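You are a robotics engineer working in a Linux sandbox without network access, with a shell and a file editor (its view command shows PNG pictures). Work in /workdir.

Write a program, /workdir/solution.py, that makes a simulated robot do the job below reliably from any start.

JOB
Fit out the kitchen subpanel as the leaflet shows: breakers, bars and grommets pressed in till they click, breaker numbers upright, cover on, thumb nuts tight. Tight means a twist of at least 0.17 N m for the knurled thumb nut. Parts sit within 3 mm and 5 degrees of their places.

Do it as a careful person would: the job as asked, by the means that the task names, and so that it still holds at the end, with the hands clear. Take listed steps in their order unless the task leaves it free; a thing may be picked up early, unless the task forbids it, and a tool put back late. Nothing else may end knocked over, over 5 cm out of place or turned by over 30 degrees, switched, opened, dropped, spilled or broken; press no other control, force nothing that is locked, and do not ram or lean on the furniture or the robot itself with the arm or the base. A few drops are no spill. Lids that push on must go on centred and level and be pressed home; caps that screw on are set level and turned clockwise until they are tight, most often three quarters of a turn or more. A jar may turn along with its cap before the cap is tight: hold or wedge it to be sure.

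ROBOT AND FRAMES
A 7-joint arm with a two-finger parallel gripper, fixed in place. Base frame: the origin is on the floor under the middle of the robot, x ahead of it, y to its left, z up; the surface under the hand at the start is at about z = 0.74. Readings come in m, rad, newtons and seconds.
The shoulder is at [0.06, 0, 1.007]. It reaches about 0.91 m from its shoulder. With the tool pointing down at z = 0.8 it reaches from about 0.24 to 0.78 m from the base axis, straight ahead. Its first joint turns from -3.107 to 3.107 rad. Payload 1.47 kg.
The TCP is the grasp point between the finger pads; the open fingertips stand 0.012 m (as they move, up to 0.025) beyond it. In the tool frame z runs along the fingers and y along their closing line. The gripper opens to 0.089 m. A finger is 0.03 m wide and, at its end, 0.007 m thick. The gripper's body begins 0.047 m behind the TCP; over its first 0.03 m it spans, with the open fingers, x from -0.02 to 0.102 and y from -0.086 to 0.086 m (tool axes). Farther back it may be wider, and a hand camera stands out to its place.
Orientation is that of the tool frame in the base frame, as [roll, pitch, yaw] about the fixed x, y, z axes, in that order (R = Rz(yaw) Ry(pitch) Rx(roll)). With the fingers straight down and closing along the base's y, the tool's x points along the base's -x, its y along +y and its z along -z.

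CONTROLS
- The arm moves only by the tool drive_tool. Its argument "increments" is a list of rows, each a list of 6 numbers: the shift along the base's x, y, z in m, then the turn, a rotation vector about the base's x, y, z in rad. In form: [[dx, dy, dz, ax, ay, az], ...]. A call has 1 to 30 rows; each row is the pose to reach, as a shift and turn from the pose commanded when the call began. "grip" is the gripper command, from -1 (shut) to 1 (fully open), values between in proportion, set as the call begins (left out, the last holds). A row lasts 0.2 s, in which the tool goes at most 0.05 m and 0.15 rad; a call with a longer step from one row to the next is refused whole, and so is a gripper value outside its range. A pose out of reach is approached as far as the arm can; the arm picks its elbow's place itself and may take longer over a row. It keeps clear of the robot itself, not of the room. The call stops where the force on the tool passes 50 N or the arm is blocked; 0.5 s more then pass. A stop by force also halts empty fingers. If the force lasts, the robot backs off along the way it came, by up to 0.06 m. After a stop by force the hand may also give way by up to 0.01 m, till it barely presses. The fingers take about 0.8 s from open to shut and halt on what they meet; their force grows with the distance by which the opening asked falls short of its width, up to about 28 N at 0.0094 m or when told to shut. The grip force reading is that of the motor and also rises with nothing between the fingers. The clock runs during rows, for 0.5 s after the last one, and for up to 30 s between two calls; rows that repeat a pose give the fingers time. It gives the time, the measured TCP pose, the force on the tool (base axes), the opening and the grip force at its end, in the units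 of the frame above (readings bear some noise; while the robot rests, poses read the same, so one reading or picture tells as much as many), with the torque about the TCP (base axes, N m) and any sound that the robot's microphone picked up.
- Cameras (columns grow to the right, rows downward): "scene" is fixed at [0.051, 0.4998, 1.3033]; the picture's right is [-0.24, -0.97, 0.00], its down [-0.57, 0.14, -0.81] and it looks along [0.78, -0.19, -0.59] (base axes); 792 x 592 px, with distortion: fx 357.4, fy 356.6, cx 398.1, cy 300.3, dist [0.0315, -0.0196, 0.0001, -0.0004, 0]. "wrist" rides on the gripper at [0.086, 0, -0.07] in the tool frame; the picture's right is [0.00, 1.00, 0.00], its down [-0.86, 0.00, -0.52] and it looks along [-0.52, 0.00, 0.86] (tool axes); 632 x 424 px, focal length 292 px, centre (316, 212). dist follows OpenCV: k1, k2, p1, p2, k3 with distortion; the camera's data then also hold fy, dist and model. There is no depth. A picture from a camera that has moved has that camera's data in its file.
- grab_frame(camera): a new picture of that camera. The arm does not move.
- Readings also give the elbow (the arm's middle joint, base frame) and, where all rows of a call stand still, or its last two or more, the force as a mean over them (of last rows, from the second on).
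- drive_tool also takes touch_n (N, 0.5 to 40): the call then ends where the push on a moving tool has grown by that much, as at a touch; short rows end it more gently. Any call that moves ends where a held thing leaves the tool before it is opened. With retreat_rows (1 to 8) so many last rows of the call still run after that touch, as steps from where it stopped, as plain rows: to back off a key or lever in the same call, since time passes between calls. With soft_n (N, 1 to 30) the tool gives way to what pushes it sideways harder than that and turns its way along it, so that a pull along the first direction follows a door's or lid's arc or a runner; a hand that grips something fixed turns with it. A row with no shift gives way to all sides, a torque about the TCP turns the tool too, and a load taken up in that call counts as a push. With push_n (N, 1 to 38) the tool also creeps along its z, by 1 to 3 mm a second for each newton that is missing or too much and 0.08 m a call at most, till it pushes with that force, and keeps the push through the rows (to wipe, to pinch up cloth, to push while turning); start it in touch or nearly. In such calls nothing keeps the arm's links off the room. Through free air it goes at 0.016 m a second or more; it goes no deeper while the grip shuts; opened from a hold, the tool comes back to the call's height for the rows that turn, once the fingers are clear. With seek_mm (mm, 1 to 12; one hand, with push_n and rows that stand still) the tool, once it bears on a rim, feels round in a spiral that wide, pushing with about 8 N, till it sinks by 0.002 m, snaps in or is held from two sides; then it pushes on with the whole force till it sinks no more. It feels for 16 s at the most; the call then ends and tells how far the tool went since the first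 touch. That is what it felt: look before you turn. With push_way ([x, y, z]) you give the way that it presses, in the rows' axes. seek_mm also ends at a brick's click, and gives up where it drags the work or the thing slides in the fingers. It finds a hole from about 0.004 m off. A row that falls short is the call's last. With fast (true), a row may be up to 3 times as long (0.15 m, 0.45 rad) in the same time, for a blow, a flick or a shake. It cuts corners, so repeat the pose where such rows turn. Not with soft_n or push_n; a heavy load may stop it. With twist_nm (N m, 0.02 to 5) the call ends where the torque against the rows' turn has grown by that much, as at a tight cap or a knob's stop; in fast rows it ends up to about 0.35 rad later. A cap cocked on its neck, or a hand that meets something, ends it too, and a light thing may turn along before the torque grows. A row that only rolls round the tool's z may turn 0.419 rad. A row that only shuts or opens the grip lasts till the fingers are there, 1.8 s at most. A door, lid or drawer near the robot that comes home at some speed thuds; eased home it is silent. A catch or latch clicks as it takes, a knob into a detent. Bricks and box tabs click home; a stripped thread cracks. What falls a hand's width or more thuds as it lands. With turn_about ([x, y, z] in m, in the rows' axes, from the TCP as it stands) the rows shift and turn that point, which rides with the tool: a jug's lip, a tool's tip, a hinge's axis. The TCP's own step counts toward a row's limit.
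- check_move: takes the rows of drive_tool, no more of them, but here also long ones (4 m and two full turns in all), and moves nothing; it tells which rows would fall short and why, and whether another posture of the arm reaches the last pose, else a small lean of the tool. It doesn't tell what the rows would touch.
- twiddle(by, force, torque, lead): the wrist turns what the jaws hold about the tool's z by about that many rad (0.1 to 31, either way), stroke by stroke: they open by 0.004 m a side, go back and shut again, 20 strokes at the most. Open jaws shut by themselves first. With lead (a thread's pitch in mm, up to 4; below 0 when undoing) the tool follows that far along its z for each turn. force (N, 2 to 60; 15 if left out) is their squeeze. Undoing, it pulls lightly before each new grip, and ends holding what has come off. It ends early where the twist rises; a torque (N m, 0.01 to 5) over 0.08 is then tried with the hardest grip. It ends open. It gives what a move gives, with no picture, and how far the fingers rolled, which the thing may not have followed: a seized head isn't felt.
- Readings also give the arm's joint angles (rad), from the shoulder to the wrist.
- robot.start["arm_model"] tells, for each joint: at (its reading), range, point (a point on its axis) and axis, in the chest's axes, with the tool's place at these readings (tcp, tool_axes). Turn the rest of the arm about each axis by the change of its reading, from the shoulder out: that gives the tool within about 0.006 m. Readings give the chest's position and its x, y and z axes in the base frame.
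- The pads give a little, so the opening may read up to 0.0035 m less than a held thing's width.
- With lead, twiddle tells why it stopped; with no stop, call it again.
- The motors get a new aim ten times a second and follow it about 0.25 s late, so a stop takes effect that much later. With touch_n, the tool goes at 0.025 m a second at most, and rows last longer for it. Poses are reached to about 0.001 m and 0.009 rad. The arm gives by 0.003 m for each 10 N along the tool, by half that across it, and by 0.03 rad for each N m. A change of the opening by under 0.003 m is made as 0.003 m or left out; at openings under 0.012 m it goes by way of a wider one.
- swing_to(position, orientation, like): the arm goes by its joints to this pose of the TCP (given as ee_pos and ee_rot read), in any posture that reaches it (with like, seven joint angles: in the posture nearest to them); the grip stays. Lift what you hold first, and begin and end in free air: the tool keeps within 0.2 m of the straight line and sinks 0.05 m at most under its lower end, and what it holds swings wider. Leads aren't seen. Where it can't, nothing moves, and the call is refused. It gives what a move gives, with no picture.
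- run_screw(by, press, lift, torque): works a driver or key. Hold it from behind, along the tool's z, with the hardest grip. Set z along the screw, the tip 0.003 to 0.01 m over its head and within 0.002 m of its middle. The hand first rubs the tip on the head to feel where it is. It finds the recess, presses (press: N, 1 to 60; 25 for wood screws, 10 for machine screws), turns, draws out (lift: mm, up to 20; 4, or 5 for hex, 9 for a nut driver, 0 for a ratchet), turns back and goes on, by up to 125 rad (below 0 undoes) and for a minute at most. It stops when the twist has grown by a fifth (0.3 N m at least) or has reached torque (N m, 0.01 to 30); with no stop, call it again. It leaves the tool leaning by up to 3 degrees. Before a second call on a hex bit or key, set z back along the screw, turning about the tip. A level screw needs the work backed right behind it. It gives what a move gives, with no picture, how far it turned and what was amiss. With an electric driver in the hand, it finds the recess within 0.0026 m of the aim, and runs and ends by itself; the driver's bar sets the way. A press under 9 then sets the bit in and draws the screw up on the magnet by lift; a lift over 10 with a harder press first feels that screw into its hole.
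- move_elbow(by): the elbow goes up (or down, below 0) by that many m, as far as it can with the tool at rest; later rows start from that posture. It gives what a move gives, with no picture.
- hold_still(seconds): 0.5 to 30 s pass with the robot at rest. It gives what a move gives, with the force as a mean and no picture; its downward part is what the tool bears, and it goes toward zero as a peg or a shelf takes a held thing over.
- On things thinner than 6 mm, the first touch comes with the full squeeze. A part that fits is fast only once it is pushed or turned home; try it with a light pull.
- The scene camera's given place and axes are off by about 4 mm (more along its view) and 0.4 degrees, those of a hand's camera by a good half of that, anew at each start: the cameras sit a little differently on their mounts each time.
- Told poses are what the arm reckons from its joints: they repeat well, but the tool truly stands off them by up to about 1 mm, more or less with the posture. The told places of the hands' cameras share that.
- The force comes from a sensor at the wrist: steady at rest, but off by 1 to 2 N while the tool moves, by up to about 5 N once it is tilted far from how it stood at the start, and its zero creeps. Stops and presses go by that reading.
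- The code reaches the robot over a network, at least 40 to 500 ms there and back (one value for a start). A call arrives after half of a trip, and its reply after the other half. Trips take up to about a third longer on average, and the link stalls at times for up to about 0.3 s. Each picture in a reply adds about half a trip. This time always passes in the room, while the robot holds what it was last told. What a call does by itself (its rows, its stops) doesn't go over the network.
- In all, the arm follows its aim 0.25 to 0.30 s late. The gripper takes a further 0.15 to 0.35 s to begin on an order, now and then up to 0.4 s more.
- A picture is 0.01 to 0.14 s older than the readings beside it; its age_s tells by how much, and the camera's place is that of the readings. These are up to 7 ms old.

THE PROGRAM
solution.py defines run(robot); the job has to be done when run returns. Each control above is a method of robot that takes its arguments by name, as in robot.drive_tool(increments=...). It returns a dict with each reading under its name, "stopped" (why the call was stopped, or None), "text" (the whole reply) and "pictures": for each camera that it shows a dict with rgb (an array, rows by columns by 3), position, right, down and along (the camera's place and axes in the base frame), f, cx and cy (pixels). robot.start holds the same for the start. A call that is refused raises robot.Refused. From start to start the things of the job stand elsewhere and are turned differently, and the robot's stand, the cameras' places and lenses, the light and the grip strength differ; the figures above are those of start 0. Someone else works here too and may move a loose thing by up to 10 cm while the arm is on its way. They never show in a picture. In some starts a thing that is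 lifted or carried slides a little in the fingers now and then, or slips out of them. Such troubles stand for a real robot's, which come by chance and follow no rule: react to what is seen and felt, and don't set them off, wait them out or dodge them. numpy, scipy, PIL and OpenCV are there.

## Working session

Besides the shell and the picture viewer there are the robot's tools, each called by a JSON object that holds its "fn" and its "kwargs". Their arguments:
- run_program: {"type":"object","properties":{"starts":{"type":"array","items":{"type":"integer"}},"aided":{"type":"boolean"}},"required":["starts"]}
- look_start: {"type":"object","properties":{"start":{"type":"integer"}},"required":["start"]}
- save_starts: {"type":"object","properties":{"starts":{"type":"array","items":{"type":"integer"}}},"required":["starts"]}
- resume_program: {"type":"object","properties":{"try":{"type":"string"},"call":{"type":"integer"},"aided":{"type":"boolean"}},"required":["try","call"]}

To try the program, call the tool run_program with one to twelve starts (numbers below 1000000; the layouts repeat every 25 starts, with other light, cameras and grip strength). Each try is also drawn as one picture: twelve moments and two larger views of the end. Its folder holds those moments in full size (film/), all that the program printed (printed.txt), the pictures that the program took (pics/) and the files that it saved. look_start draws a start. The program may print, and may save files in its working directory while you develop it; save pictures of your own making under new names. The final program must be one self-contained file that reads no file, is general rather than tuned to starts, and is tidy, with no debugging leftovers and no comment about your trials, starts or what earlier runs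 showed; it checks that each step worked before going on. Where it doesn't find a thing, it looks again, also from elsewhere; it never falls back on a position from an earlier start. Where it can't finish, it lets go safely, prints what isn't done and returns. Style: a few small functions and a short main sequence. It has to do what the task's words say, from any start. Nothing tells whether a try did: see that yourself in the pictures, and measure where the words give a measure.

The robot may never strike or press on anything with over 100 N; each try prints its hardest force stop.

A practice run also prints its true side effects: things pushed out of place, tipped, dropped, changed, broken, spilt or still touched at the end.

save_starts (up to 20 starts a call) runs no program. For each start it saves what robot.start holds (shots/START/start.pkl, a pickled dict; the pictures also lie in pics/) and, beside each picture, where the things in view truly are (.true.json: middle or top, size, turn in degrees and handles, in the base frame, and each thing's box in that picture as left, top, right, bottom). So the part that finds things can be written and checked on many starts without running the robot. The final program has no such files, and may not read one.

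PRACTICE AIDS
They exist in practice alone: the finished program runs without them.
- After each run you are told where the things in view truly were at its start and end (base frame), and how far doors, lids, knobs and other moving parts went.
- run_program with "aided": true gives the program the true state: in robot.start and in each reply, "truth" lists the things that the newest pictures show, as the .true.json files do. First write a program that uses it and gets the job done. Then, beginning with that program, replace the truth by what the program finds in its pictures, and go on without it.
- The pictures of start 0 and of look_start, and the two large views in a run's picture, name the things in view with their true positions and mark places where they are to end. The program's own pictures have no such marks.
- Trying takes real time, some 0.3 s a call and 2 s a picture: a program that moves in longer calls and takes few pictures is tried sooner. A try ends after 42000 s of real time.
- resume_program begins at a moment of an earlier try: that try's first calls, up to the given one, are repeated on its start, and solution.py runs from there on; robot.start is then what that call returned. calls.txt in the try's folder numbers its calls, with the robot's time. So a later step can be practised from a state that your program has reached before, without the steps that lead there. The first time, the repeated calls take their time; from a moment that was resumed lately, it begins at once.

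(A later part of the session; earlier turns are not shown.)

```bash
cd /workdir && cat p1_models.py p2_vision.py
```

```text
"""Fits out the kitchen subpanel: breakers, bars, grommets, cover and thumb nuts.

Every thing is a few coloured blocks. The wrist camera finds it by those colours and fixes its
pose by the blocks' edges; grips and paths are tested against the same blocks.
Poses are 4 x 4 matrices. Shapes are written in mm; all else is in m, rad and N.
"""
import contextlib
import itertools
from dataclasses import dataclass

import cv2
import numpy as np
from scipy.ndimage import map_coordinates
from scipy.optimize import least_squares
from scipy.spatial.transform import Rotation

MM = 0.001
TABLE = 0.74
WIDEST = 0.089
X, Y, Z = np.eye(3)
CORNERS = np.array(list(itertools.product((0, 1), repeat=3)))
WOOD, DARK, PALE, GREY, RED, BLUE, YELLOW, GREEN, ANY, SHINY = range(10)


class Trouble(Exception):
    """A step did not work."""


class Refusal(Trouble):
    """The robot would not make a move."""


# ---------------------------------------------------------------- poses

def pose(position=(0, 0, 0), turn=(0, 0, 0)):
    """Pose from a position and a rotation vector or matrix."""
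    result = np.eye(4)
    result[:3, :3] = turn if np.ndim(turn) == 2 else Rotation.from_rotvec(turn).as_matrix()
    result[:3, 3] = position
    return result


def apply(frame, points):
    return points @ np.swapaxes(frame[..., :3, :3], -1, -2) + frame[..., None, :3, 3]


def inverse(frame):
    return np.linalg.inv(frame)


def moved(frame, shift=(0, 0, 0), turn=(0, 0, 0)):
    """The frame shifted, and turned about its own origin, in base axes."""
    return pose(frame[:3, 3] + shift, Rotation.from_rotvec(turn).as_matrix() @ frame[:3, :3])


def offset(start, goal):
    """Shift and rotation vector that take start to goal."""
    turn = Rotation.from_matrix(goal[:3, :3] @ start[:3, :3].T).as_rotvec()
    return np.r_[goal[:3, 3] - start[:3, 3], turn]


def upward(frame):
    """The frame's axes that point more or less up, the steepest first."""
    return [np.eye(3)[k] * np.sign(frame[2, k]) for k in np.argsort(-np.abs(frame[2, :3])) if abs(frame[2, k]) > 0.5]


def norm(vectors):
    return np.linalg.norm(vectors, axis=-1)


def grid(*axes):
    return np.stack(np.meshgrid(*axes, indexing="ij"), -1).reshape(-1, len(axes))


# ---------------------------------------------------------------- shapes

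class Shape:
    """Blocks (x0, x1, y0, y1, z0, z1, colour), of which the first `sharp` have visible edges,
    and rings (x, y, z, axis, radius). The origin is the middle of the underside. `rests` are the
    axes that may point up, `fold` is how often it repeats in a turn about z, `key` its main colour."""

    def __init__(self, blocks, rings=(), sharp=None, spacing=3, rests=(Z,), odd=(), fold=1, key=GREY):
        self.rests, self.odd, self.key = rests, odd, key
        self.twins = np.array([pose(turn=Z * 2 * np.pi * k / fold) for k in range(fold)])
        blocks = np.array(blocks, float)
        self.blocks = np.sort(blocks[:, :6].reshape(-1, 3, 2)).transpose(0, 2, 1) * MM
        self.centres, self.halves = self.blocks.mean(1), np.diff(self.blocks, axis=1)[:, 0] / 2
        self.colours = blocks[:, 6].astype(int)
        self.corners = self.blocks[:, :1] + CORNERS * np.diff(self.blocks, axis=1)
        self.bounds = np.array([self.blocks.min((0, 1)), self.blocks.max((0, 1))])
        self.middle = self.bounds.mean(0)
        self.size = norm(self.bounds[1] - self.bounds[0])
        edges = []
        for corners in self.corners[:sharp]:
            for a, b in itertools.combinations(corners, 2):
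                count = int(norm(b - a) / (spacing * MM))
                if np.count_nonzero(b - a) == 1:
                    edges += [(a + (b - a) * (i + 0.5) / count, b - a) for i in range(count)]
        self.straight = len(edges)
        for *centre, axis, radius in rings:
            u, v = np.roll(np.eye(3), -axis, 0)[1:] * radius * MM
            for a in np.linspace(0, 2 * np.pi, int(8 + 2.5 * radius), endpoint=False):
                edges.append((np.array(centre) * MM + u * np.cos(a) + v * np.sin(a),
                              v * np.cos(a) - u * np.sin(a)))
        self.edges, self.tangents = np.array(edges).reshape(-1, 2, 3).transpose(1, 0, 2)

    def resting(self, up, place, yaw):
        """Pose on a level surface, with the direction `up` upward and the middle over `place`."""
        side = np.cross(np.eye(3)[np.abs(up).argmin()], up)
        frame = pose(turn=Z * yaw) @ pose(turn=np.array([side, np.cross(up, side), up * norm(side)]) / norm(side))
        frame[:3, 3] = place - frame[:3, :3] @ self.middle
        frame[2, 3] = place[2] - (self.corners @ up).min()
        return frame

    def directions(self):
        """Directions all round it, about 18 degrees apart, but none that its symmetry repeats."""
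        for slope in np.linspace(0, np.pi, 11):
            count = max(1, round(20 * np.sin(slope) / len(self.twins)))
            for bearing in np.arange(count) * 2 * np.pi / len(self.twins) / count:
                yield np.r_[np.sin(slope) * np.array([np.cos(bearing), np.sin(bearing)]), np.cos(slope)]


def breaker_shape(colour, half):
    toggle = 5 if half < 20 else half - 1.7
    return Shape([(-half, half, -37.2, 37.2, 0, 38, DARK), (-half, half, -22.2, 22.2, 38, 53, colour),
                  (0.7 - half, half - 0.7, -21, -3, 53, 53.2, PALE), (-toggle, toggle, 10, 17, 53, 62, DARK),
                  (2.7 - half, half - 2.7, 1, 20, 53, 53.1, DARK)],
                 [(x, y, z, 0, 2) for x in (-half, half) for y, z in ((28, 28), (-28, 10))], sharp=4,
                 rests=(Z, X, -X), odd=(Y, -Y), key=colour)


def bar_shape(colour, metal):
    screws = range(-25, 26, 10)
    return Shape([(-35, 35, -7, 7, 0, 20, colour), (-33, 33, -5, 5, 20, 29, metal)]
                 + [(x - 2.6, x + 2.6, -2.6, 2.6, 29, 30, PALE) for x in screws],
                 [(x, *ring) for x in screws for ring in ((-5, 24.5, 1, 2), (5, 24.5, 1, 2), (0, 30, 2, 3))],
                 sharp=2, spacing=2, rests=(Z, Y), odd=(-Z,), fold=2, key=colour)


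def panel_shape():
    blocks = [(x - 6.2, x + 6.2, -0.2, 50.2, 22, 22.1, WOOD) for x in range(-70, 71, 28)]
    blocks += [(-115, 115, 87, 90, 12, 61.8, GREY), (-115, 115, -90, -87, 12, 38, GREY),
               (-44, 44, -90, -87, 38, 61.8, GREY), (-115, 115, -90, 90, 12, 15, GREY),
               (-85.5, 85.5, -16, 66, 15, 22, DARK)]
    for s in (-1, 1):
        colour = GREEN if s > 0 else GREY
        blocks += [(s * 112, s * 115, -90, 90, 12, 61.8, GREY), (s * 66, s * 115, -90, -87, 38, 61.8, GREY),
                   (s * 83.3, s * 85.5, -16, 66, 22, 30, DARK), (-85.5, 85.5, 25 + s * 39, 25 + s * 41, 22, 30, DARK)]
        for k in (-1, 1):
            blocks += [(s * 9.8, s * 86.2, k * 8.2 - 50, k * 10.2 - 50, 15, 22, colour),
                       (s * 48 + k * 36.2, s * 48 + k * 38.2, -60.2, -39.8, 15, 22, colour)]
    sharp = len(blocks)
    blocks += [(x - 0.8, x + 0.8, -14, 64, 22, 30, DARK) for x in (-28, 0, 28, 56)]
    blocks += [(x - r, x + r, -45 - r, -45 + r, 15, z, GREY) for x in (-102, 102) for r, z in ((5.5, 62), (2, 76))]
    blocks += [(-140, 140, -106, 106, 0, 12, WOOD)]
    return Shape(blocks, [(x, -45, 76.6, 2, 2.3) for x in (-102, 102)], sharp, spacing=6)


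PANEL = panel_shape()
GROMMET = Shape([(-15, 15, -8.2, -2.7, 0, 28, DARK), (-15, 15, 2.7, 8.2, 0, 28, DARK),
                 (-9.8, 9.8, -2.7, 2.7, 4, 28, DARK)],
                [(0, y, 15.7, 1, r) for y in (-8.4, 8.4) for r in (6, 9)], spacing=1.5,
                rests=(Y, Z, -Z, X), fold=2)
NUT = Shape([(-x, x, -y, y, 5.2, 16, SHINY) for x, y in ((13, 3.4), (11.5, 6.7), (6.7, 11.5), (3.4, 13))]
            + [(-6.3, 6.3, -6.3, 6.3, 0, 5.2, SHINY), (-2.2, 2.2, -2.2, 2.2, -0.1, 16.1, DARK)],
            [(0, 0, z, 2, r) for z, r in ((16, 3.15), (16, 3.2), (16, 13.5), (5.1, 13.5), (0, 9), (0, 4.1))],
            sharp=0, rests=(Z, -Z), odd=(X,), fold=12)
COVER = Shape([(-118, 118, -93, 0.8, 0, 2, GREY), (-118, 118, 49.2, 93, 0, 2, GREY),
               (-118, -84, 0.8, 49.2, 0, 2, GREY), (84, 118, 0.8, 49.2, 0, 2, GREY),
               (-84.2, 84.2, 56, 72, 2, 2.1, PALE), (-24.6, 24.6, -31.7, -20.3, 2, 23.5, DARK)],
              [(x, -45, 2, 2, 4.1) for x in (-102, 102)], spacing=4)
LEAFLET = Shape([(-210, 210, 0, 1, 0, 282, GREY)]
                + [(-208, 208, y, y + 60, 0, z, ANY) for y, z in ((1, 280), (61, 210), (121, 140))],
                sharp=1, spacing=8)
RAILS = Shape([(185, 201, -136, 26, 0, 12, WOOD), (375, 391, -136, 26, 0, 12, WOOD), (200, 376, -66, -44, 0, 6, WOOD)],
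              sharp=0)  # the cover's rest, in the panel's frame
LINK = Shape([(-45, 45, -45, 45, -45, 45, ANY)], sharp=0)

# Zones to keep out of, in the panel's frame: the kits on either side, the room that the leaflet
# may take till it has been seen, and the layer in which loose things lie.
NEIGHBOURS = Shape([(475, 1200, -125, 35, 0, 45, ANY), (555, 1200, -140, 170, 0, 45, ANY),
                    (615, 1200, -140, 170, 0, 200, ANY), (555, 1200, 165, 450, 0, 285, ANY),
                    (-555, -1200, 40, 450, 0, 130, ANY)], sharp=0)
BEHIND_PANEL = Shape([(-300, 300, 140, 450, 0, 180, ANY), (-300, 300, 200, 450, 180, 280, ANY)], sharp=0)
BENCH_TOP = Shape([(-2000, 2000, -2000, 2000, -500, 0, ANY)], sharp=0)
LOW_LAYER = Shape([(-2000, 2000, -2000, 2000, -500, 58, ANY)], sharp=0)


@dataclass(eq=False)
class Part:
    """`seat` is its place in the panel. To fit it, the fingers close across its y, `width` apart,
    with their tips at `tips`; it meets the rim of its place `entry` over the seat and is inside
    under `depth`. To move it about they take one of the blocks `handles`. A part is `astray` if it
    does not lie flat on the bench."""
    name: str
    shape: Shape
    seat: tuple
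    tips: tuple
    width: float
    handles: list
    entry: float
    depth: float
    frame: np.ndarray = None
    lost: bool = True
    astray: bool = False
    fitted: bool = False

    def __post_init__(self):
        self.seat, self.tips = pose(np.array(self.seat) * MM), np.array(self.tips) * MM
        self.width, self.entry, self.depth = self.width * MM, self.entry * MM, self.depth * MM
        self.handles = np.reshape(self.handles, (-1, 3, 2)).transpose(0, 2, 1) * MM

    @property
    def middle(self):
        return apply(self.frame, self.shape.middle[None])[0]


def parts_in_order():
    """What the leaflet shows, step by step. The panel's x is to the right, its y to the back."""
    breakers = [Part(f"{name} breaker", breaker_shape(colour, half - 0.3), (x, 25, 22), (0, 0, 41), 45,
                     [(-half, half, -37.5, 37.5, 0, 38), (-half, half, -22.5, 7.5, 0, 53.2),
                      (-half, half, -22.5, 22.5, 38, 53)], 10, 4)
                for name, colour, half, x in (("grey", GREY, 26, -56), ("left red", RED, 12, -14), ("blue", BLUE, 12, 14),
                                              ("right red", RED, 12, 42), ("yellow", YELLOW, 12, 70))]
    bars = [Part(f"{name} bar", bar_shape(colour, metal), (x, -50, 15), (0, 0, 12), 14,
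                 [(-35, 35, -7, 7, 0, 20), (-33, 33, -5, 5, 0, 30)], 9, 5.5)
            for name, colour, metal, x in (("white", PALE, GREY, -48), ("green", GREEN, YELLOW, 48))]
    sides = (("left", -1), ("right", 1))
    grommets = [Part(f"{name} grommet", GROMMET, (55 * s, -88.5, 34), (0, 0, 12), 16.4,
                     [(-15, 15, -8.2, 8.2, 0, 28)], 24, 8) for name, s in sides]
    cover = Part("cover", COVER, (0, 0, 62), (0, -26, 6), 12, [], 15, 4)
    nuts = [Part(f"{name} nut", NUT, (102 * s, -45, 64), (0, 0, 4), 27, [(-13.5, 13.5, -13.5, 13.5, 0, 16)], 13, 11)
            for name, s in sides]
    return breakers + bars + grommets + [cover] + nuts


# ---------------------------------------------------------------- seeing

FAR = 1e3


def reach_of_tips(opening):
    """How far the fingertips stand beyond the TCP."""
    return np.sqrt(0.055 ** 2 - (opening / 2 - 0.009) ** 2) - 0.0299


def hand_shape(opening):
    tip, pad = reach_of_tips(opening) / MM, opening / 2 / MM
    steps = ((7, 0, 20, 15), (12, 20, 36, 15), (24, 36, 48, 17), (42, 48, 78, 17))
    blocks = [(-x, x, s * pad, s * (pad + y), tip - a, tip - b, DARK) for s in (-1, 1) for y, a, b, x in steps]
    blocks += [(-24, 24, -55, 55, -47, -100, PALE), (-38, 38, -50, 50, -100, -150, PALE),
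               (-53, -30, -38, 38, -78, -120, DARK), (75, 103, -22, 22, -62, -85, DARK),
               (85, 114, -22, 22, -78, -100, DARK), (-45, 45, -45, 45, -150, -290, PALE)]
    return Shape(blocks, sharp=0)


def cast(shape, frame, eye, rays):
    """Multiples of the rays at which they meet the shape, and a code for the face met."""
    eye, rays = apply(inverse(frame), eye[None]), (rays @ frame[:3, :3] + 1e-12).T.copy()
    a, b = (shape.blocks - eye).transpose(1, 2, 0)[..., None] / rays[:, None]
    enter = np.minimum(a, b)
    depth = enter.max(0)
    depth[(depth > np.maximum(a, b).min(0)) | (depth < 0)] = FAR
    block, each = depth.argmin(0), np.arange(depth.shape[1])
    return depth[block, each], 3 * shape.colours[block] + enter[:, block, each].argmax(0)


def ramp(values, low, high):
    return np.clip((values - low) / (high - low), 0, 1)


def tones(rgb):
    """Lightness, redness and blueness of each pixel, and of the well lit wood among them."""
    log = np.log(cv2.GaussianBlur(rgb, (0, 0), 0.7) + 12)
    light, red, blue = channels = np.array([log[..., 1], log[..., 0] - log[..., 1], log[..., 2] - log[..., 1]])
    wood = (red > 0.03) & (red < 0.33) & (blue < -0.15) & (blue > -0.6) & (light > 4.2)
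    if wood.sum() < 500:
        wood = light >= np.median(light)
    return channels, np.median(channels[:, wood & (light >= np.median(light[wood]))], axis=1)


def colour_maps(rgb, tint):
    """For each colour class, how well each pixel fits it (-1 to 1), with the wood's tint as a reference."""
    channels, wood = tones(rgb)
    light, red, blue = channels - np.r_[wood[0], wood[1:] if tint is None else tint][:, None, None]
    maps = np.zeros(rgb.shape[:2] + (8,), np.float32)
    maps[..., RED] = ramp(red - 0.3 * np.maximum(-blue, 0), 0.3, 0.5) * ramp(blue, -0.2, 0)
    maps[..., BLUE] = ramp(blue - red, 0.65, 1)
    maps[..., YELLOW] = ramp(-blue, 0.08, 0.26) * ramp(red, 0.28, 0.18)
    maps[..., GREEN] = ramp(-red, 0.2, 0.38) * ramp(blue, 0.25, 0.1)
    plain = 1 - maps.max(2)
    maps[..., GREY] = plain * np.maximum(ramp(blue - red, 0.12, 0.28), ramp(-light, 1.15, 1.45))
    maps[..., DARK] = maps[..., GREY] * ramp(-light, 0.15, 0.5)
    maps[..., PALE] = maps[..., GREY] * ramp(-light, 0.85, 0.45)
    maps[..., WOOD] = plain - maps[..., GREY]
    return 2 * maps - 1


class View:
    """A picture, with the blocks of the hand left out of it."""

    def __init__(self, picture, mount, hand=None, tint=None):
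        self.rgb = picture["rgb"].astype(np.float32)
        axes = np.column_stack([picture[k] for k in ("right", "down", "along")])
        self.told = pose(picture["position"], Rotation.from_matrix(axes).as_matrix())
< truncated lines 306-354 >
...ear])[0])
        return result

    def shown(self, points, others):
        """Which of the points are in the picture and not hidden."""
        free = map_coordinates(self.free, self.project(points).T[::-1], order=0) > 0
        return free & (self.depths(points, others) > 0.99)

    def colours(self, points, others):
        """The colour maps at a grid of points; zero where those are hidden, or the wood behind them is."""
        pixels = self.project(points)
        maps = np.dstack([sample(self.maps[..., :4], pixels), sample(self.maps[..., 4:], pixels)])
        depths = self.depths(points.reshape(-1, 3), others).reshape(points.shape[:2])
        maps[..., WOOD] *= (depths == FAR) | self.compared
        return maps * (depths > 0.99)[..., None]


def sample(image, pixels):
    return cv2.remap(image, np.float32(pixels), None, cv2.INTER_LINEAR)


def stencil(view, shape, frame, centre, cells, step):
    """Weights of the colours that the thing, with bare wood round it, would show from above.
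    A shiny face is grey if it looks up, and else mirrors whatever is near."""
    axis = (np.arange(cells) - cells // 2) * step
    depth, faces = cast(shape, frame, view.eye, centre + grid(axis, axis, [0]) - view.eye)
    lit = (faces // 3 == SHINY) & (np.abs(frame[2, faces % 3]) > 0.7)
    labels = np.where(depth < FAR, np.where(lit, GREY, faces // 3), 255).reshape(cells, cells)
    near = cv2.dilate(np.uint8(labels < 255), np.ones((5, 5))) > 0
    weights = np.float32(labels[..., None] == np.arange(8))
    weights[..., WOOD] += near & (labels == 255)
    weights /= np.sqrt(weights.sum((0, 1)) + 30)
    return weights / weights.sum()


def match(view, shape, frames, radius, others):
    """Slides each pose over the picture by up to radius: (score, pose), the best first."""
    step = max(shape.size / 45, 1.3 * MM)
    corners = np.array([apply(frame, shape.corners) for frame in frames]).reshape(-1, 3)
    centre = (corners.min(0) + corners.max(0)) / 2
    span = min(np.abs(view.onto(corners, centre[2]) - centre).max(), 1.5 * shape.size)
    cells, slack = 2 * int(span / step) + 7, int(radius / step)
    axis = np.arange(-(cells // 2) - slack, cells // 2 + slack + 1) * step
    maps = view.colours(centre + grid(axis, axis, [0]).reshape(len(axis), -1, 3), others)
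    colours = sorted({WOOD, shape.key, *shape.colours} - {ANY, SHINY})
    maps, found = np.ascontiguousarray(maps[..., colours]), []
    for frame in frames:
        weights = np.ascontiguousarray(stencil(view, shape, frame, centre, cells, step)[..., colours])
        _, score, _, (j, i) = cv2.minMaxLoc(cv2.matchTemplate(maps, weights, cv2.TM_CCORR))
        found.append((score, moved(frame, np.array([i - slack, j - slack, 0]) * step)))
    return sorted(found, key=lambda item: -item[0])


def visible_edges(view, shape, frame, others):
    """Points on the edges that should show, their pixels and the edges' normals in the picture."""
    points = apply(frame, shape.edges)
    pixels = view.project(points)
    along = view.project(apply(frame, shape.edges + 0.01 * shape.tangents)) - pixels
    normals = along[:, ::-1] * [-1, 1] / (norm(along)[:, None] + 1e-9)
    depth = (points - view.eye) @ view.camera[:3, 2]
    (a, face_a), (b, face_b) = (cast(shape, frame, view.eye, view.rays(pixels + s * normals)) for s in (-0.3, 0.3))
    differ = (face_a != face_b) | (np.abs(a - b) > 4 * MM)
    differ[shape.straight:] = True
    keep = differ & (np.minimum(a, b) > depth - 1.2 * MM) & view.shown(points, others)
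    keep &= (np.abs(pixels - view.centre) < view.centre - 4).all(1)
    return points[keep], pixels[keep], normals[keep]


def contrast(view, pixels, normals, radius):
    """Steps across each edge, in pixels, and the picture's gradient and relative contrast there."""
    steps = np.arange(-radius - 0.5, radius + 0.6, 0.25)
    line = pixels[:, None] + steps[:, None] * normals[:, None]
    along = normals[:, None, ::-1] * [-1, 1]
    values = sum(cv2.remap(view.rgb, np.float32(line + s * along), None, cv2.INTER_CUBIC,
                           borderMode=cv2.BORDER_REPLICATE) for s in (-1.2, 0, 1.2)) / 3
    slope = norm(values[:, 4:] - values[:, :-4])
    strength = slope / (values[:, 2:-2].mean(2) + 40)
    return steps[2:-2], slope, strength ** 2 / (strength ** 2 + 0.09 ** 2)


def edge_rates(view, points, normals, pivot):
    """Pixels by which each edge moves along its normal with a shift, and a turn about the pivot."""
    local = (points - view.eye) @ view.camera[:3, :3]
    rates = np.c_[normals, -(normals * local[:, :2]).sum(1) / local[:, 2]] * view.focal / local[:, 2:]
    rates = rates @ view.camera[:3, :3].T
    return np.c_[rates, np.cross(points - pivot, rates)]


def edge_errors(view, pixels, normals, radius):
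    """Distance to the nearest clear edge in the picture, and a weight for it."""
    steps, slope, strength = contrast(view, pixels, normals, radius + 0.5)
    peaks = (slope[:, 1:-1] > slope[:, :-2]) & (slope[:, 1:-1] >= slope[:, 2:])
    merit = peaks * strength[:, 1:-1] / (1 + (2 * steps[1:-1] / radius) ** 2)
    each, k = np.arange(len(pixels)), merit.argmax(1) + 1
    before, at, after = slope[each, k - 1], slope[each, k], slope[each, k + 1]
    errors = steps[k] + np.clip(0.125 * (after - before) / np.maximum(2 * at - before - after, 1e-6), -0.2, 0.2)
    return errors, merit.max(1)


def coarse_fit(strength, rates):
    """The change of pose that brings the most edges onto strong contrast, by ever narrower random search."""
    random, gone, width = np.random.default_rng(0), np.zeros(rates.shape[1]), strength.shape[1]
    for spread in (1.2, 0.6, 0.3, 0.12):
        blur = cv2.GaussianBlur(np.float32(strength), (0, 1), max(0.047 * width * spread, 0.15))
        trials = gone + spread * random.normal(size=(700, len(gone)))
        trials[0] = gone
        index = np.clip(np.rint(4 * trials @ rates.T + width // 2), 0, width - 1).astype(int)
        gone = trials[np.argmax(blur[np.arange(len(rates)), index].mean(1) - 0.004 * (trials ** 2).sum(1))]
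    return gone


def fit(views, shape, frame, freedom, others=()):
    """Lays the shape's edges on the pictures'. The columns of freedom are the shifts and turns
    (about its middle) by which the pose may be off. Gives the share of edges met, and the pose."""
    centred = pose(shape.middle)
    start, result = frame @ centred, frame
    for stage in range(5):
        seen = [(view, *visible_edges(view, shape, result, others)) for view in views]
        seen = [(view, points, marks) for view, points, *marks in seen if len(points) >= 12]
        if not seen:
            return 0, frame
        pivot = (result @ centred)[:3, 3]
        rates = np.vstack([edge_rates(view, points, marks[1], pivot) for view, points, marks in seen]) @ freedom
        if stage == 0:
            radius = int(np.clip(2.5 * np.percentile(norm(rates), 80), 2, 40))
            gone = coarse_fit(np.vstack([contrast(view, *marks, radius)[2] for view, _, marks in seen]), rates)
        else:
            errors, weights = np.hstack([edge_errors(view, *marks, 2.5 if stage < 3 else 1.5) for view, _, marks in seen])
            weighted = rates.T * weights
            gone = gone + np.linalg.solve(weighted @ rates + np.eye(len(gone)), weighted @ errors - gone)
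        change = freedom @ gone
        result = moved(start, change[:3], change[3:]) @ inverse(centred)
    return (weights.sum() + 6) / (len(weights) + 20), result


def best_of(found):
    return max(found, key=lambda item: item[0], default=(0, None))


def sliding(shift=3 * MM, turn=0.1):
    """Freedom of a thing that rests on a level surface."""
    return np.diag([shift, shift, 0.3 * MM, 0.001, 0.001, turn])


def floating(shift, turn):
    """Freedom of a thing that may be off in any way."""
    return np.diag([shift] * 3 + [turn] * 3)


def calibrate(views, panel):
    """The panel's pose and the camera's seat on its mount that fit all the views together."""
    marks = []
    for view in views:
        _, own = fit([view], PANEL, panel, np.diag([3 * MM, 3 * MM, 2 * MM, 0.003, 0.003, 0.012]))
        points, pixels, normals = visible_edges(view, PANEL, own, ())
        if len(points) < 100:
            continue
        errors, weights = edge_errors(view, pixels, normals, 1.5)
        marks.append((view, apply(inverse(own), points), pixels + errors[:, None] * normals,
                      normals * weights[:, None]))
    spread = np.array([10 * MM, 10 * MM, 2 * MM, 0.001, 0.001, 0.05] + [2 * MM] * 3 + [0.004] * 3)

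    def residuals(scaled):
        shift, turn, *seat = (scaled * spread).reshape(4, 3)
        misses = [scaled]
        for view, points, pixels, normals in marks:
            view.mount(pose(*seat))
            misses.append(((view.project(apply(moved(panel, shift, turn), points)) - pixels) * normals).sum(1))
        return np.concatenate(misses)

    shift, turn, *seat = (least_squares(residuals, np.zeros(12), loss="soft_l1", f_scale=0.4).x * spread).reshape(4, 3)
    return moved(panel, shift, turn), pose(*seat)


def blobs(view, shape, panel, others):
    """(strength, place) of the patches round the panel that have about the shape's size, and its colour
    or, in a compared view, are new. Those seen from straight above count most."""
    step = 4 * MM
    points = apply(panel, grid(np.arange(-150, 125) * step, np.arange(-62, 112) * step, [10 * MM])).reshape(275, -1, 3)
    patch = -view.colours(points, ())[..., WOOD] if view.compared else view.colours(points, others)[..., shape.key]
    patch, width = np.maximum(patch, 0), min(shape.size / 6, 0.03) / step
    blob = cv2.GaussianBlur(patch, (0, 0), width) - cv2.GaussianBlur(patch, (0, 0), 2.5 * width)
    peaks = (blob == cv2.dilate(blob, np.ones((9, 9)))) & (blob > 0.04)
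    rays = points[peaks] - view.eye
    places = view.eye + rays * np.minimum(view.depths(points[peaks], others), 1)[:, None]
    return zip(-blob[peaks] * rays[:, 2] / norm(rays), places)


def distinct(found, count):
    """The poses of the first so many (score, pose) pairs that are turned clearly unlike each other."""
    frames = []
    for score, frame in found:
        if len(frames) < count and score > max(0.1, found[0][0] - 0.15):
            frames += [frame] * all(np.trace(frame[:3, :3].T @ other[:3, :3]) < 2.76 for other in frames)
    return frames


def confirm(views, shape, frame, others, freedom=sliding()):
    """Refines a pose, and scores it by both edges and colours."""
    edges, frame = fit(views, shape, frame, freedom, others)
    edges += 0.14 * (shape is NUT and frame[2, 2] < -0.7)  # the rim of the hub is too faint to count in full
    return (edges + np.mean([match(view, shape, [frame], 0, others)[0][0] for view in views])) / 2, frame


def recognise(view, shape, place, radius, others):
    """The best (score, pose) for the shape at rest on the level of the place, within radius of it."""
    yaws = np.radians(np.arange(0, 360, 12))
    best = (0, None)
    for rests, doubt in ((shape.rests, 0), (shape.odd, 0.1)):
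        frames = [shape.resting(up, place, yaw) for up in rests
                  for yaw in (yaws[:len(yaws) // len(shape.twins)] if up[2] else yaws)]
        for frame in distinct(match(view, shape, frames, radius, others), 12) if frames and best[0] < 0.6 else ():
            score, frame = confirm([view], shape, frame, others)
            overlap = -clearance(shape, frame[None], others).min()
            best = best_of([best, (score - doubt - 20 * max(overlap - 4 * MM, 0), frame)])
    return best


def settled(view, shape, frame, solids):
    """The pose moved along the line of sight till the shape bears on one of the solids."""
    sight = apply(frame, shape.middle[None])[0] - view.eye
    line = np.array([moved(frame, sight / norm(sight) * depth) for depth in np.arange(-40, 40) * 2 * MM])
    sunk = np.maximum(-clearance(shape, line, solids).min(0), 0)
    return line[max(np.argmax(sunk > 3 * MM) - 2, 0)]


def guesses_astray(view, shape, place, others, solids):
    """Poses in which the shape may lie anyhow near the place."""
    frames = [shape.resting(up, place, yaw) for up in shape.directions() for yaw in np.radians(np.arange(0, 360, 15))]
    found = match(view, shape, frames, 0.35 * shape.size, others)
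    return [settled(view, shape, frame, solids) for frame in distinct(found, 50)]


def guesses_aslant(view, shape, solids):
    """Poses in which a large flat shape may lie in the middle of the view, face up and a little aslant."""
    found = []
    for height in (0.02, 0.05, 0.08):
        place = view.onto(view.eye + view.camera[:3, 2], TABLE + height)
        found += match(view, shape, [shape.resting(Z, place, yaw) for yaw in np.radians(np.arange(0, 360, 6))], 0.15, ())
    flat = best_of(found)[1]
    frames = [moved(flat, turn=slope * pose(turn=Z * bearing)[:3, 0]) @ pose(turn=Z * yaw)
              for slope, bearing, yaw in grid([0.1, 0.2, 0.3, 0.4], np.arange(12) * np.pi / 6, [-0.1, 0, 0.1])]
    found = [match(view, shape, [settled(view, shape, frame, solids)], 0.03, ())[0] for frame in [flat] + frames]
    return [frame for _, frame in sorted(found, key=lambda item: -item[0])[:20]]


def recognise_astray(views, shape, guesses, others, solids):
    """The best (score, pose) that grows from the guesses and neither floats over the solids nor sinks into them."""
    found = [(0, frame) for frame in guesses]
    for count, freedom in ((52, floating(3 * MM, 0.12)), (12, floating(2 * MM, 0.08)), (4, floating(MM, 0.03))):
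        found = [confirm(views, shape, frame, others, freedom) for _, frame in found[:count]]
        gaps = [abs(clearance(shape, frame[None], solids).min()) for _, frame in found]
        found = [(score - 15 * max(gap - 1.5 * MM, 0), frame) for (score, frame), gap in zip(found, gaps)]
        found.sort(key=lambda item: -item[0])
    return best_of(found)


def glimpse_panel(view):
    """(score, rough pose) of the panel, known from afar by its six copper strips."""
    def detail(image):
        return np.float32(image) - cv2.GaussianBlur(np.float32(image), (0, 0), 4)

    step = 3 * MM
    points = grid(np.arange(-100, 300) * step, np.arange(-266, 266) * step, [TABLE + 22 * MM]).reshape(400, -1, 3)
    red, _, blue = cv2.split(sample(view.rgb, view.project(points)))
    warmth = np.clip(detail((red - blue) / (red + blue + 20)), -0.12, 0.12)
    found = []
    for yaw in np.radians(np.arange(-90, 90, 3)):
        x, y, _ = apply(pose(turn=-Z * yaw), grid(*[np.arange(-35, 36) * 3] * 2, [0])).T.reshape(3, 71, 71)
        strips = detail((abs(x % 28 - 14) < 6) & (abs(x) < 84) & (abs(y) < 25))
        _, score, _, (j, i) = cv2.minMaxLoc(cv2.matchTemplate(warmth, strips, cv2.TM_CCORR))
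        frame = pose(points[i + 35, j + 35], Z * yaw)
        if frame[:2, 1] @ frame[:2, 3] < 0:
            frame = moved(frame, turn=Z * np.pi)
        found.append((score / (strips ** 2).sum(), frame @ pose(np.array([0, -25, -22]) * MM)))
    return best_of(found)
```

```bash
cd /workdir && sed -n 66,125p p2_vision.py && cat p3_arm.py
```

```text
    """A picture, with the blocks of the hand left out of it."""

    def __init__(self, picture, mount, hand=None, tint=None):
        self.rgb = picture["rgb"].astype(np.float32)
        axes = np.column_stack([picture[k] for k in ("right", "down", "along")])
        self.told = pose(picture["position"], Rotation.from_matrix(axes).as_matrix())
        self.focal, self.centre = picture["f"], np.array([picture["cx"], picture["cy"]]) - 0.5
        self.mount(mount)
        self.free = np.ones(self.rgb.shape[:2], np.float32)
        if hand:
            for corners in hand[0].corners[:8]:
                outline = cv2.convexHull(self.project(apply(hand[1], corners)).astype(np.int32))
                cv2.fillConvexPoly(self.free, outline, 0)
            self.free = cv2.erode(self.free, np.ones((7, 7)))
        self.maps, self.compared = colour_maps(self.rgb, tint) * self.free[..., None], False

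    def compare(self, earlier, height):
        """Counts as background, like the wood, all that an earlier view from the same place showed too."""
        rows, columns = self.free.shape
        points = self.onto(self.eye + self.rays(grid(range(rows), range(columns))[:, ::-1]), height)
        pixels = earlier.project(points).reshape(rows, columns, 2)
        now, then = (np.log(cv2.GaussianBlur(rgb, (0, 0), 0.8) + 25) for rgb in (self.rgb, sample(earlier.rgb, pixels)))
        then += np.median(now - then, (0, 1))
        change = np.maximum(now - cv2.dilate(then, np.ones((3, 3))), cv2.erode(then, np.ones((3, 3))) - now).max(2)
        new = 2 * ramp(cv2.dilate(cv2.medianBlur(change, 3), np.ones((3, 3))), 0.08, 0.24) - 1
        background = np.maximum(self.maps[..., WOOD], -new)
        self.maps = np.minimum(self.maps, 0.5 + 0.5 * new[..., None])
        self.maps[..., WOOD] = background
        self.maps *= (self.free * sample(earlier.free, pixels))[..., None]
        self.compared = True

    def mount(self, correction):
        self.camera = self.told @ correction
        self.eye = self.camera[:3, 3]

    def project(self, points):
        local = (points - self.eye) @ self.camera[:3, :3]
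        pixels = local[..., :2] / np.maximum(local[..., 2:], 0.005) * self.focal + self.centre
        return np.clip(pixels, -3000, 3000)

    def rays(self, pixels):
        return np.c_[(pixels - self.centre) / self.focal, np.ones(len(pixels))] @ self.camera[:3, :3].T

    def onto(self, points, height):
        """Where the lines of sight through the points meet a level plane."""
        rays = points - self.eye
        return self.eye + rays * (height - self.eye[2]) / np.minimum(rays[..., 2:], -0.01)

    def depths(self, points, others):
        """Multiples of the lines of sight to the points at which those first meet one of the others."""
        rays, result = points - self.eye, np.full(len(points), FAR)
        for shape, frame in others:
            aside = norm(np.cross(rays, apply(frame, shape.middle[None]) - self.eye)) / norm(rays)
            near = np.flatnonzero(aside < shape.size / 2)
            result[near] = np.minimum(result[near], cast(shape, frame, self.eye, rays[near])[0])
        return result

    def shown(self, points, others):
        """Which of the points are in the picture and not hidden."""
        free = map_coordinates(self.free, self.project(points).T[::-1], order=0) > 0


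# ---------------------------------------------------------------- moving

MAST = np.array([-0.115, 0.157])  # the upright on the robot's own stand, which the arm keeps away from


def clearance(shape, frames, others):
    """The gap, up to 30 mm, between each of the others and the shape at each of the frames."""
    gaps = np.full((len(others), len(frames)), 30 * MM)
    for row, (other, frame) in zip(gaps, others):
        local = inverse(frame) @ frames
        apart = apply(local, shape.centres)[:, :, None] - other.centres
        outside = norm(np.maximum(np.abs(apart) - other.halves, 0))
        n, a, b = np.nonzero(outside < norm(shape.halves)[:, None] + 30 * MM)
        own = np.swapaxes(local[n, :3, :3], 1, 2)
        crossed = np.cross(own[:, :, None], np.eye(3) + 1e-6).reshape(-1, 9, 3)
        axes = np.hstack([own, own * 0 + np.eye(3), crossed / norm(crossed)[..., None]])
        gap = (np.abs(axes @ apart[n, a, b, :, None]) - np.abs(axes) @ other.halves[b, :, None]
               - np.abs(axes @ local[n, :3, :3]) @ shape.halves[a, :, None])
        np.minimum.at(row, n, gap.max((1, 2)))
    return gaps


class Arm:
    """The robot's kinematics and controls. `tool`, `joints`, `opening` and `holding` are its newest
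    readings, `aim` is the pose commanded and `sounds` what it has heard."""

    def __init__(self, robot):
        self.robot, self.sounds, model = robot, "", robot.start["arm_model"]
        self.note(robot.start)
        self.zero, self.home, self.aim = np.array(model["at"]), self.tool, self.tool
        self.random = np.random.default_rng(0)
        self.limits = np.array(model["range"]) + [0.2, -0.2]
        self.limits[0] = -1.8, 1.8
        self.points = np.add(model["point"], robot.start["chest position"])
        self.axes = model["axis"] / norm(model["axis"])[:, None]
        self.twists = np.zeros((7, 4, 4))
        self.twists[:, :3, :3] = np.cross(np.eye(3), self.axes[:, None])
        self.twists[:, :3, 3] = np.cross(self.points, self.axes)

    def note(self, reply):
        self.tool = pose(reply["ee_pos"], Rotation.from_euler("xyz", reply["ee_rot"]).as_matrix())
        self.joints, self.opening = np.array(reply["joint angles"]), reply["width"]
        self.holding = self.opening > 5 * MM and reply["finger_force"] > 8
        self.sounds += "".join(line for line in reply["text"].splitlines() if line.startswith("heard"))
        return reply

    def call(self, control, **arguments):
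        try:
            return self.note(getattr(self.robot, control)(**arguments))
        except self.robot.Refused as refusal:
            raise Refusal(f"{control} was refused: {refusal}") from None

    def chain(self, joints):
        """Tool poses, and the joints' places and axes, for rows of joint angles."""
        turns = (joints - self.zero)[..., None, None]
        links = np.eye(4) + np.sin(turns) * self.twists + (1 - np.cos(turns)) * (self.twists @ self.twists)
        for j in range(1, 7):
            links[:, j] = links[:, j - 1] @ links[:, j]
        axes = (links[..., :3, :3] @ self.axes[..., None])[..., 0]
        return links[:, 6] @ self.home, apply(links, self.points[:, None])[:, :, 0], axes

    def solve(self, goals, joints=None):
        """Joint angles, with the elbow up, for tool poses, and which of the poses they reach."""
        if joints is None:
            azimuth = np.arctan2(*(goals[:, :3, 3] - self.points[0]).T[1::-1])
            roll = (azimuth - np.arctan2(-goals[:, 0, 1], goals[:, 1, 1])) % (2 * np.pi) - np.pi
            joints = np.c_[azimuth, np.tile([0.1, 0, 1.4, 0, 1.3], (len(goals), 1)), roll]
        for step in range(40):
            tools, points, axes = self.chain(joints)
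            turns = Rotation.from_matrix(goals[:, :3, :3] @ np.swapaxes(tools[:, :3, :3], 1, 2)).as_rotvec()
            errors = np.c_[goals[:, :3, 3] - tools[:, :3, 3], 0.3 * turns]
            rates = np.dstack([np.cross(axes, tools[:, None, :3, 3] - points), 0.3 * axes])
            pull = -0.3 * joints * (np.arange(7) == 2) * (step < 30)
            wanted = np.linalg.solve(np.swapaxes(rates, 1, 2) @ rates + 4e-4 * np.eye(6),
                                     (errors - (pull[:, None] @ rates)[:, 0])[..., None])
            change = pull + (rates @ wanted)[..., 0]
            change /= np.maximum(np.abs(change).max(1, keepdims=True) / 0.3, 1)
            joints = np.clip(joints + change, *self.limits.T)
        unbent = (joints[:, 3] < 0.35) | (joints[:, 5] < 0.2)
        return joints, (norm(errors) < 0.3 * MM) & ~unbent & (self.mast_gap(joints) > 0)

    def mast_gap(self, joints):
        points = self.chain(joints)[1]
        line = np.concatenate([np.linspace(points[:, j], points[:, j + 1], 8) for j in (1, 2, 3)])
        return norm(line[..., :2] - MAST).min(0) - 0.12

    def gaps(self, joints, carried, others):
        """Clearance of the forearm and of the (shape, pose in the tool's frame) pairs it carries."""
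        tools, points, _ = self.chain(joints)
        links = np.tile(np.eye(4), (4, len(joints), 1, 1))
        links[..., :3, 3] = np.linspace(points[:, 5], points[:, 3], 4)
        forearm = clearance(LINK, links.reshape(-1, 4, 4), others).reshape(len(others), 4, -1).min(1)
        return np.min([forearm] + [clearance(shape, tools @ seat, others) for shape, seat in carried], 0)

    def route(self, goal, carried, others, least=0.0):
        """Joint angles by way of which the arm reaches the goal and keeps clear, with at least so wide a detour."""
        def gaps(joints):
            return np.vstack([self.gaps(joints, carried, others), self.mast_gap(joints) + 20 * MM])

        ends = np.array([self.joints, goal])
        needed = np.minimum(20 * MM, gaps(ends).min(1, keepdims=True) - 3 * MM)
        for spread in [spread for spread in (0, 0.05, 0.1, 0.15, 0.2, 0.3, 0.4, 0.5, 0.6) if spread >= least]:
            count = 25 if spread else 1
            detours = self.random.normal(size=(count, 1, 7)) * [0.4, 0.7, 0, 1, 0.5, 1, 0.5] - 0.7 * np.eye(7)[1]
            shares = np.sort(self.random.uniform(0, 1, (count, 2, 1)), 1) * bool(spread)
            vias = np.clip(self.joints + shares * (goal - self.joints) + spread * detours, *self.limits.T)
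            paths = np.hstack([np.tile(ends[0], (count, 1, 1)), vias, np.tile(ends[1], (count, 1, 1))])
            along = np.linspace(paths[:, :-1], paths[:, 1:], 16 if spread else 40, axis=2)
            clear = (gaps(along.reshape(-1, 7)) >= needed).all(0).reshape(count, -1).all(1)
            if clear.any():
                lengths = np.abs(np.diff(paths, axis=1)).max(2).sum(1)
                return paths[np.argmin(lengths + 99 * ~clear), 1 if spread else 3:]
        raise Trouble("there is no clear way for the arm")

    def swing(self, joints):
        """Goes straight through joint space, in pieces that are short enough to be followed.
        Gives the reason if it is stopped."""
        pieces = int(np.abs(joints - self.joints)[:6].max() / 1.3) + 1
        vias = np.linspace(self.joints, joints, pieces + 1)[1:]
        for via, tool in zip(vias, self.chain(vias)[0]):
            euler = Rotation.from_matrix(tool[:3, :3]).as_euler("xyz")
            reply = self.call("swing_to", position=tool[:3, 3].tolist(), orientation=euler.tolist(), like=via.tolist())
            self.aim = self.tool if reply["stopped"] else tool
            if reply["stopped"]:
                return reply["stopped"]

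    def follow(self, path, **options):
        """Drives through the poses, one in each row, and keeps track of the aim."""
        rows = np.array([offset(self.aim, goal) for goal in [self.aim, *path]])
        reply = self.call("drive_tool", increments=rows[1:].tolist(), **options)
        if "measured" in (reply["stopped"] or ""):
            self.aim = self.tool
        elif reply["stopped"] or norm(offset(self.tool, path[-1])[:3]) > 15 * MM:
            line = np.linspace(rows[:-1], rows[1:], 100).reshape(-1, 6)
            reached = line[norm((line - offset(self.aim, self.tool)) * np.repeat([1, 0.02], 3)).argmin()]
            self.aim = moved(self.aim, reached[:3], reached[3:])
        else:
            self.aim = path[-1]
        return reply

    def lower(self, goal, force, slowly=0.0, pace=2 * MM, up=Z, **options):
        """Lines up over the goal and goes down to it, the last stretch at so much a row, or to a touch.
        Gives the height that is left."""
        height = max((self.aim[2, 3] - goal[2, 3]) / up[2], MM)
        over, near = moved(goal, height * up), moved(goal, min(slowly, height) * up)
        path = steps(self.aim, over) + steps(over, near) + steps(near, goal, max(pace, min(slowly, height) / 22))
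        self.follow(path, touch_n=force, **options)
        return (self.tool[2, 3] - goal[2, 3]) / up[2]

    def rise(self, height, **options):
        """Goes straight up, and gives the reason if it is stopped."""
        return self.follow(steps(self.aim, moved(self.aim, height * Z), 0.025), **options)["stopped"]

    def jaws(self, opening):
        self.follow([self.aim], grip=grip_value(opening))


def steps(start, goal, pace=0.04):
    """Poses on the straight way from start to goal, at most `pace` apart."""
    change = offset(start, goal)
    count = int(max(norm(change[:3]) / pace, norm(change[3:]) / 0.12)) + 1
    return [moved(start, row[:3], row[3:]) for row in np.linspace(0, change, count + 1)[1:]]


def grip_value(opening):
    return float(np.clip(2 * opening / WIDEST - 1, -1, 1))
```

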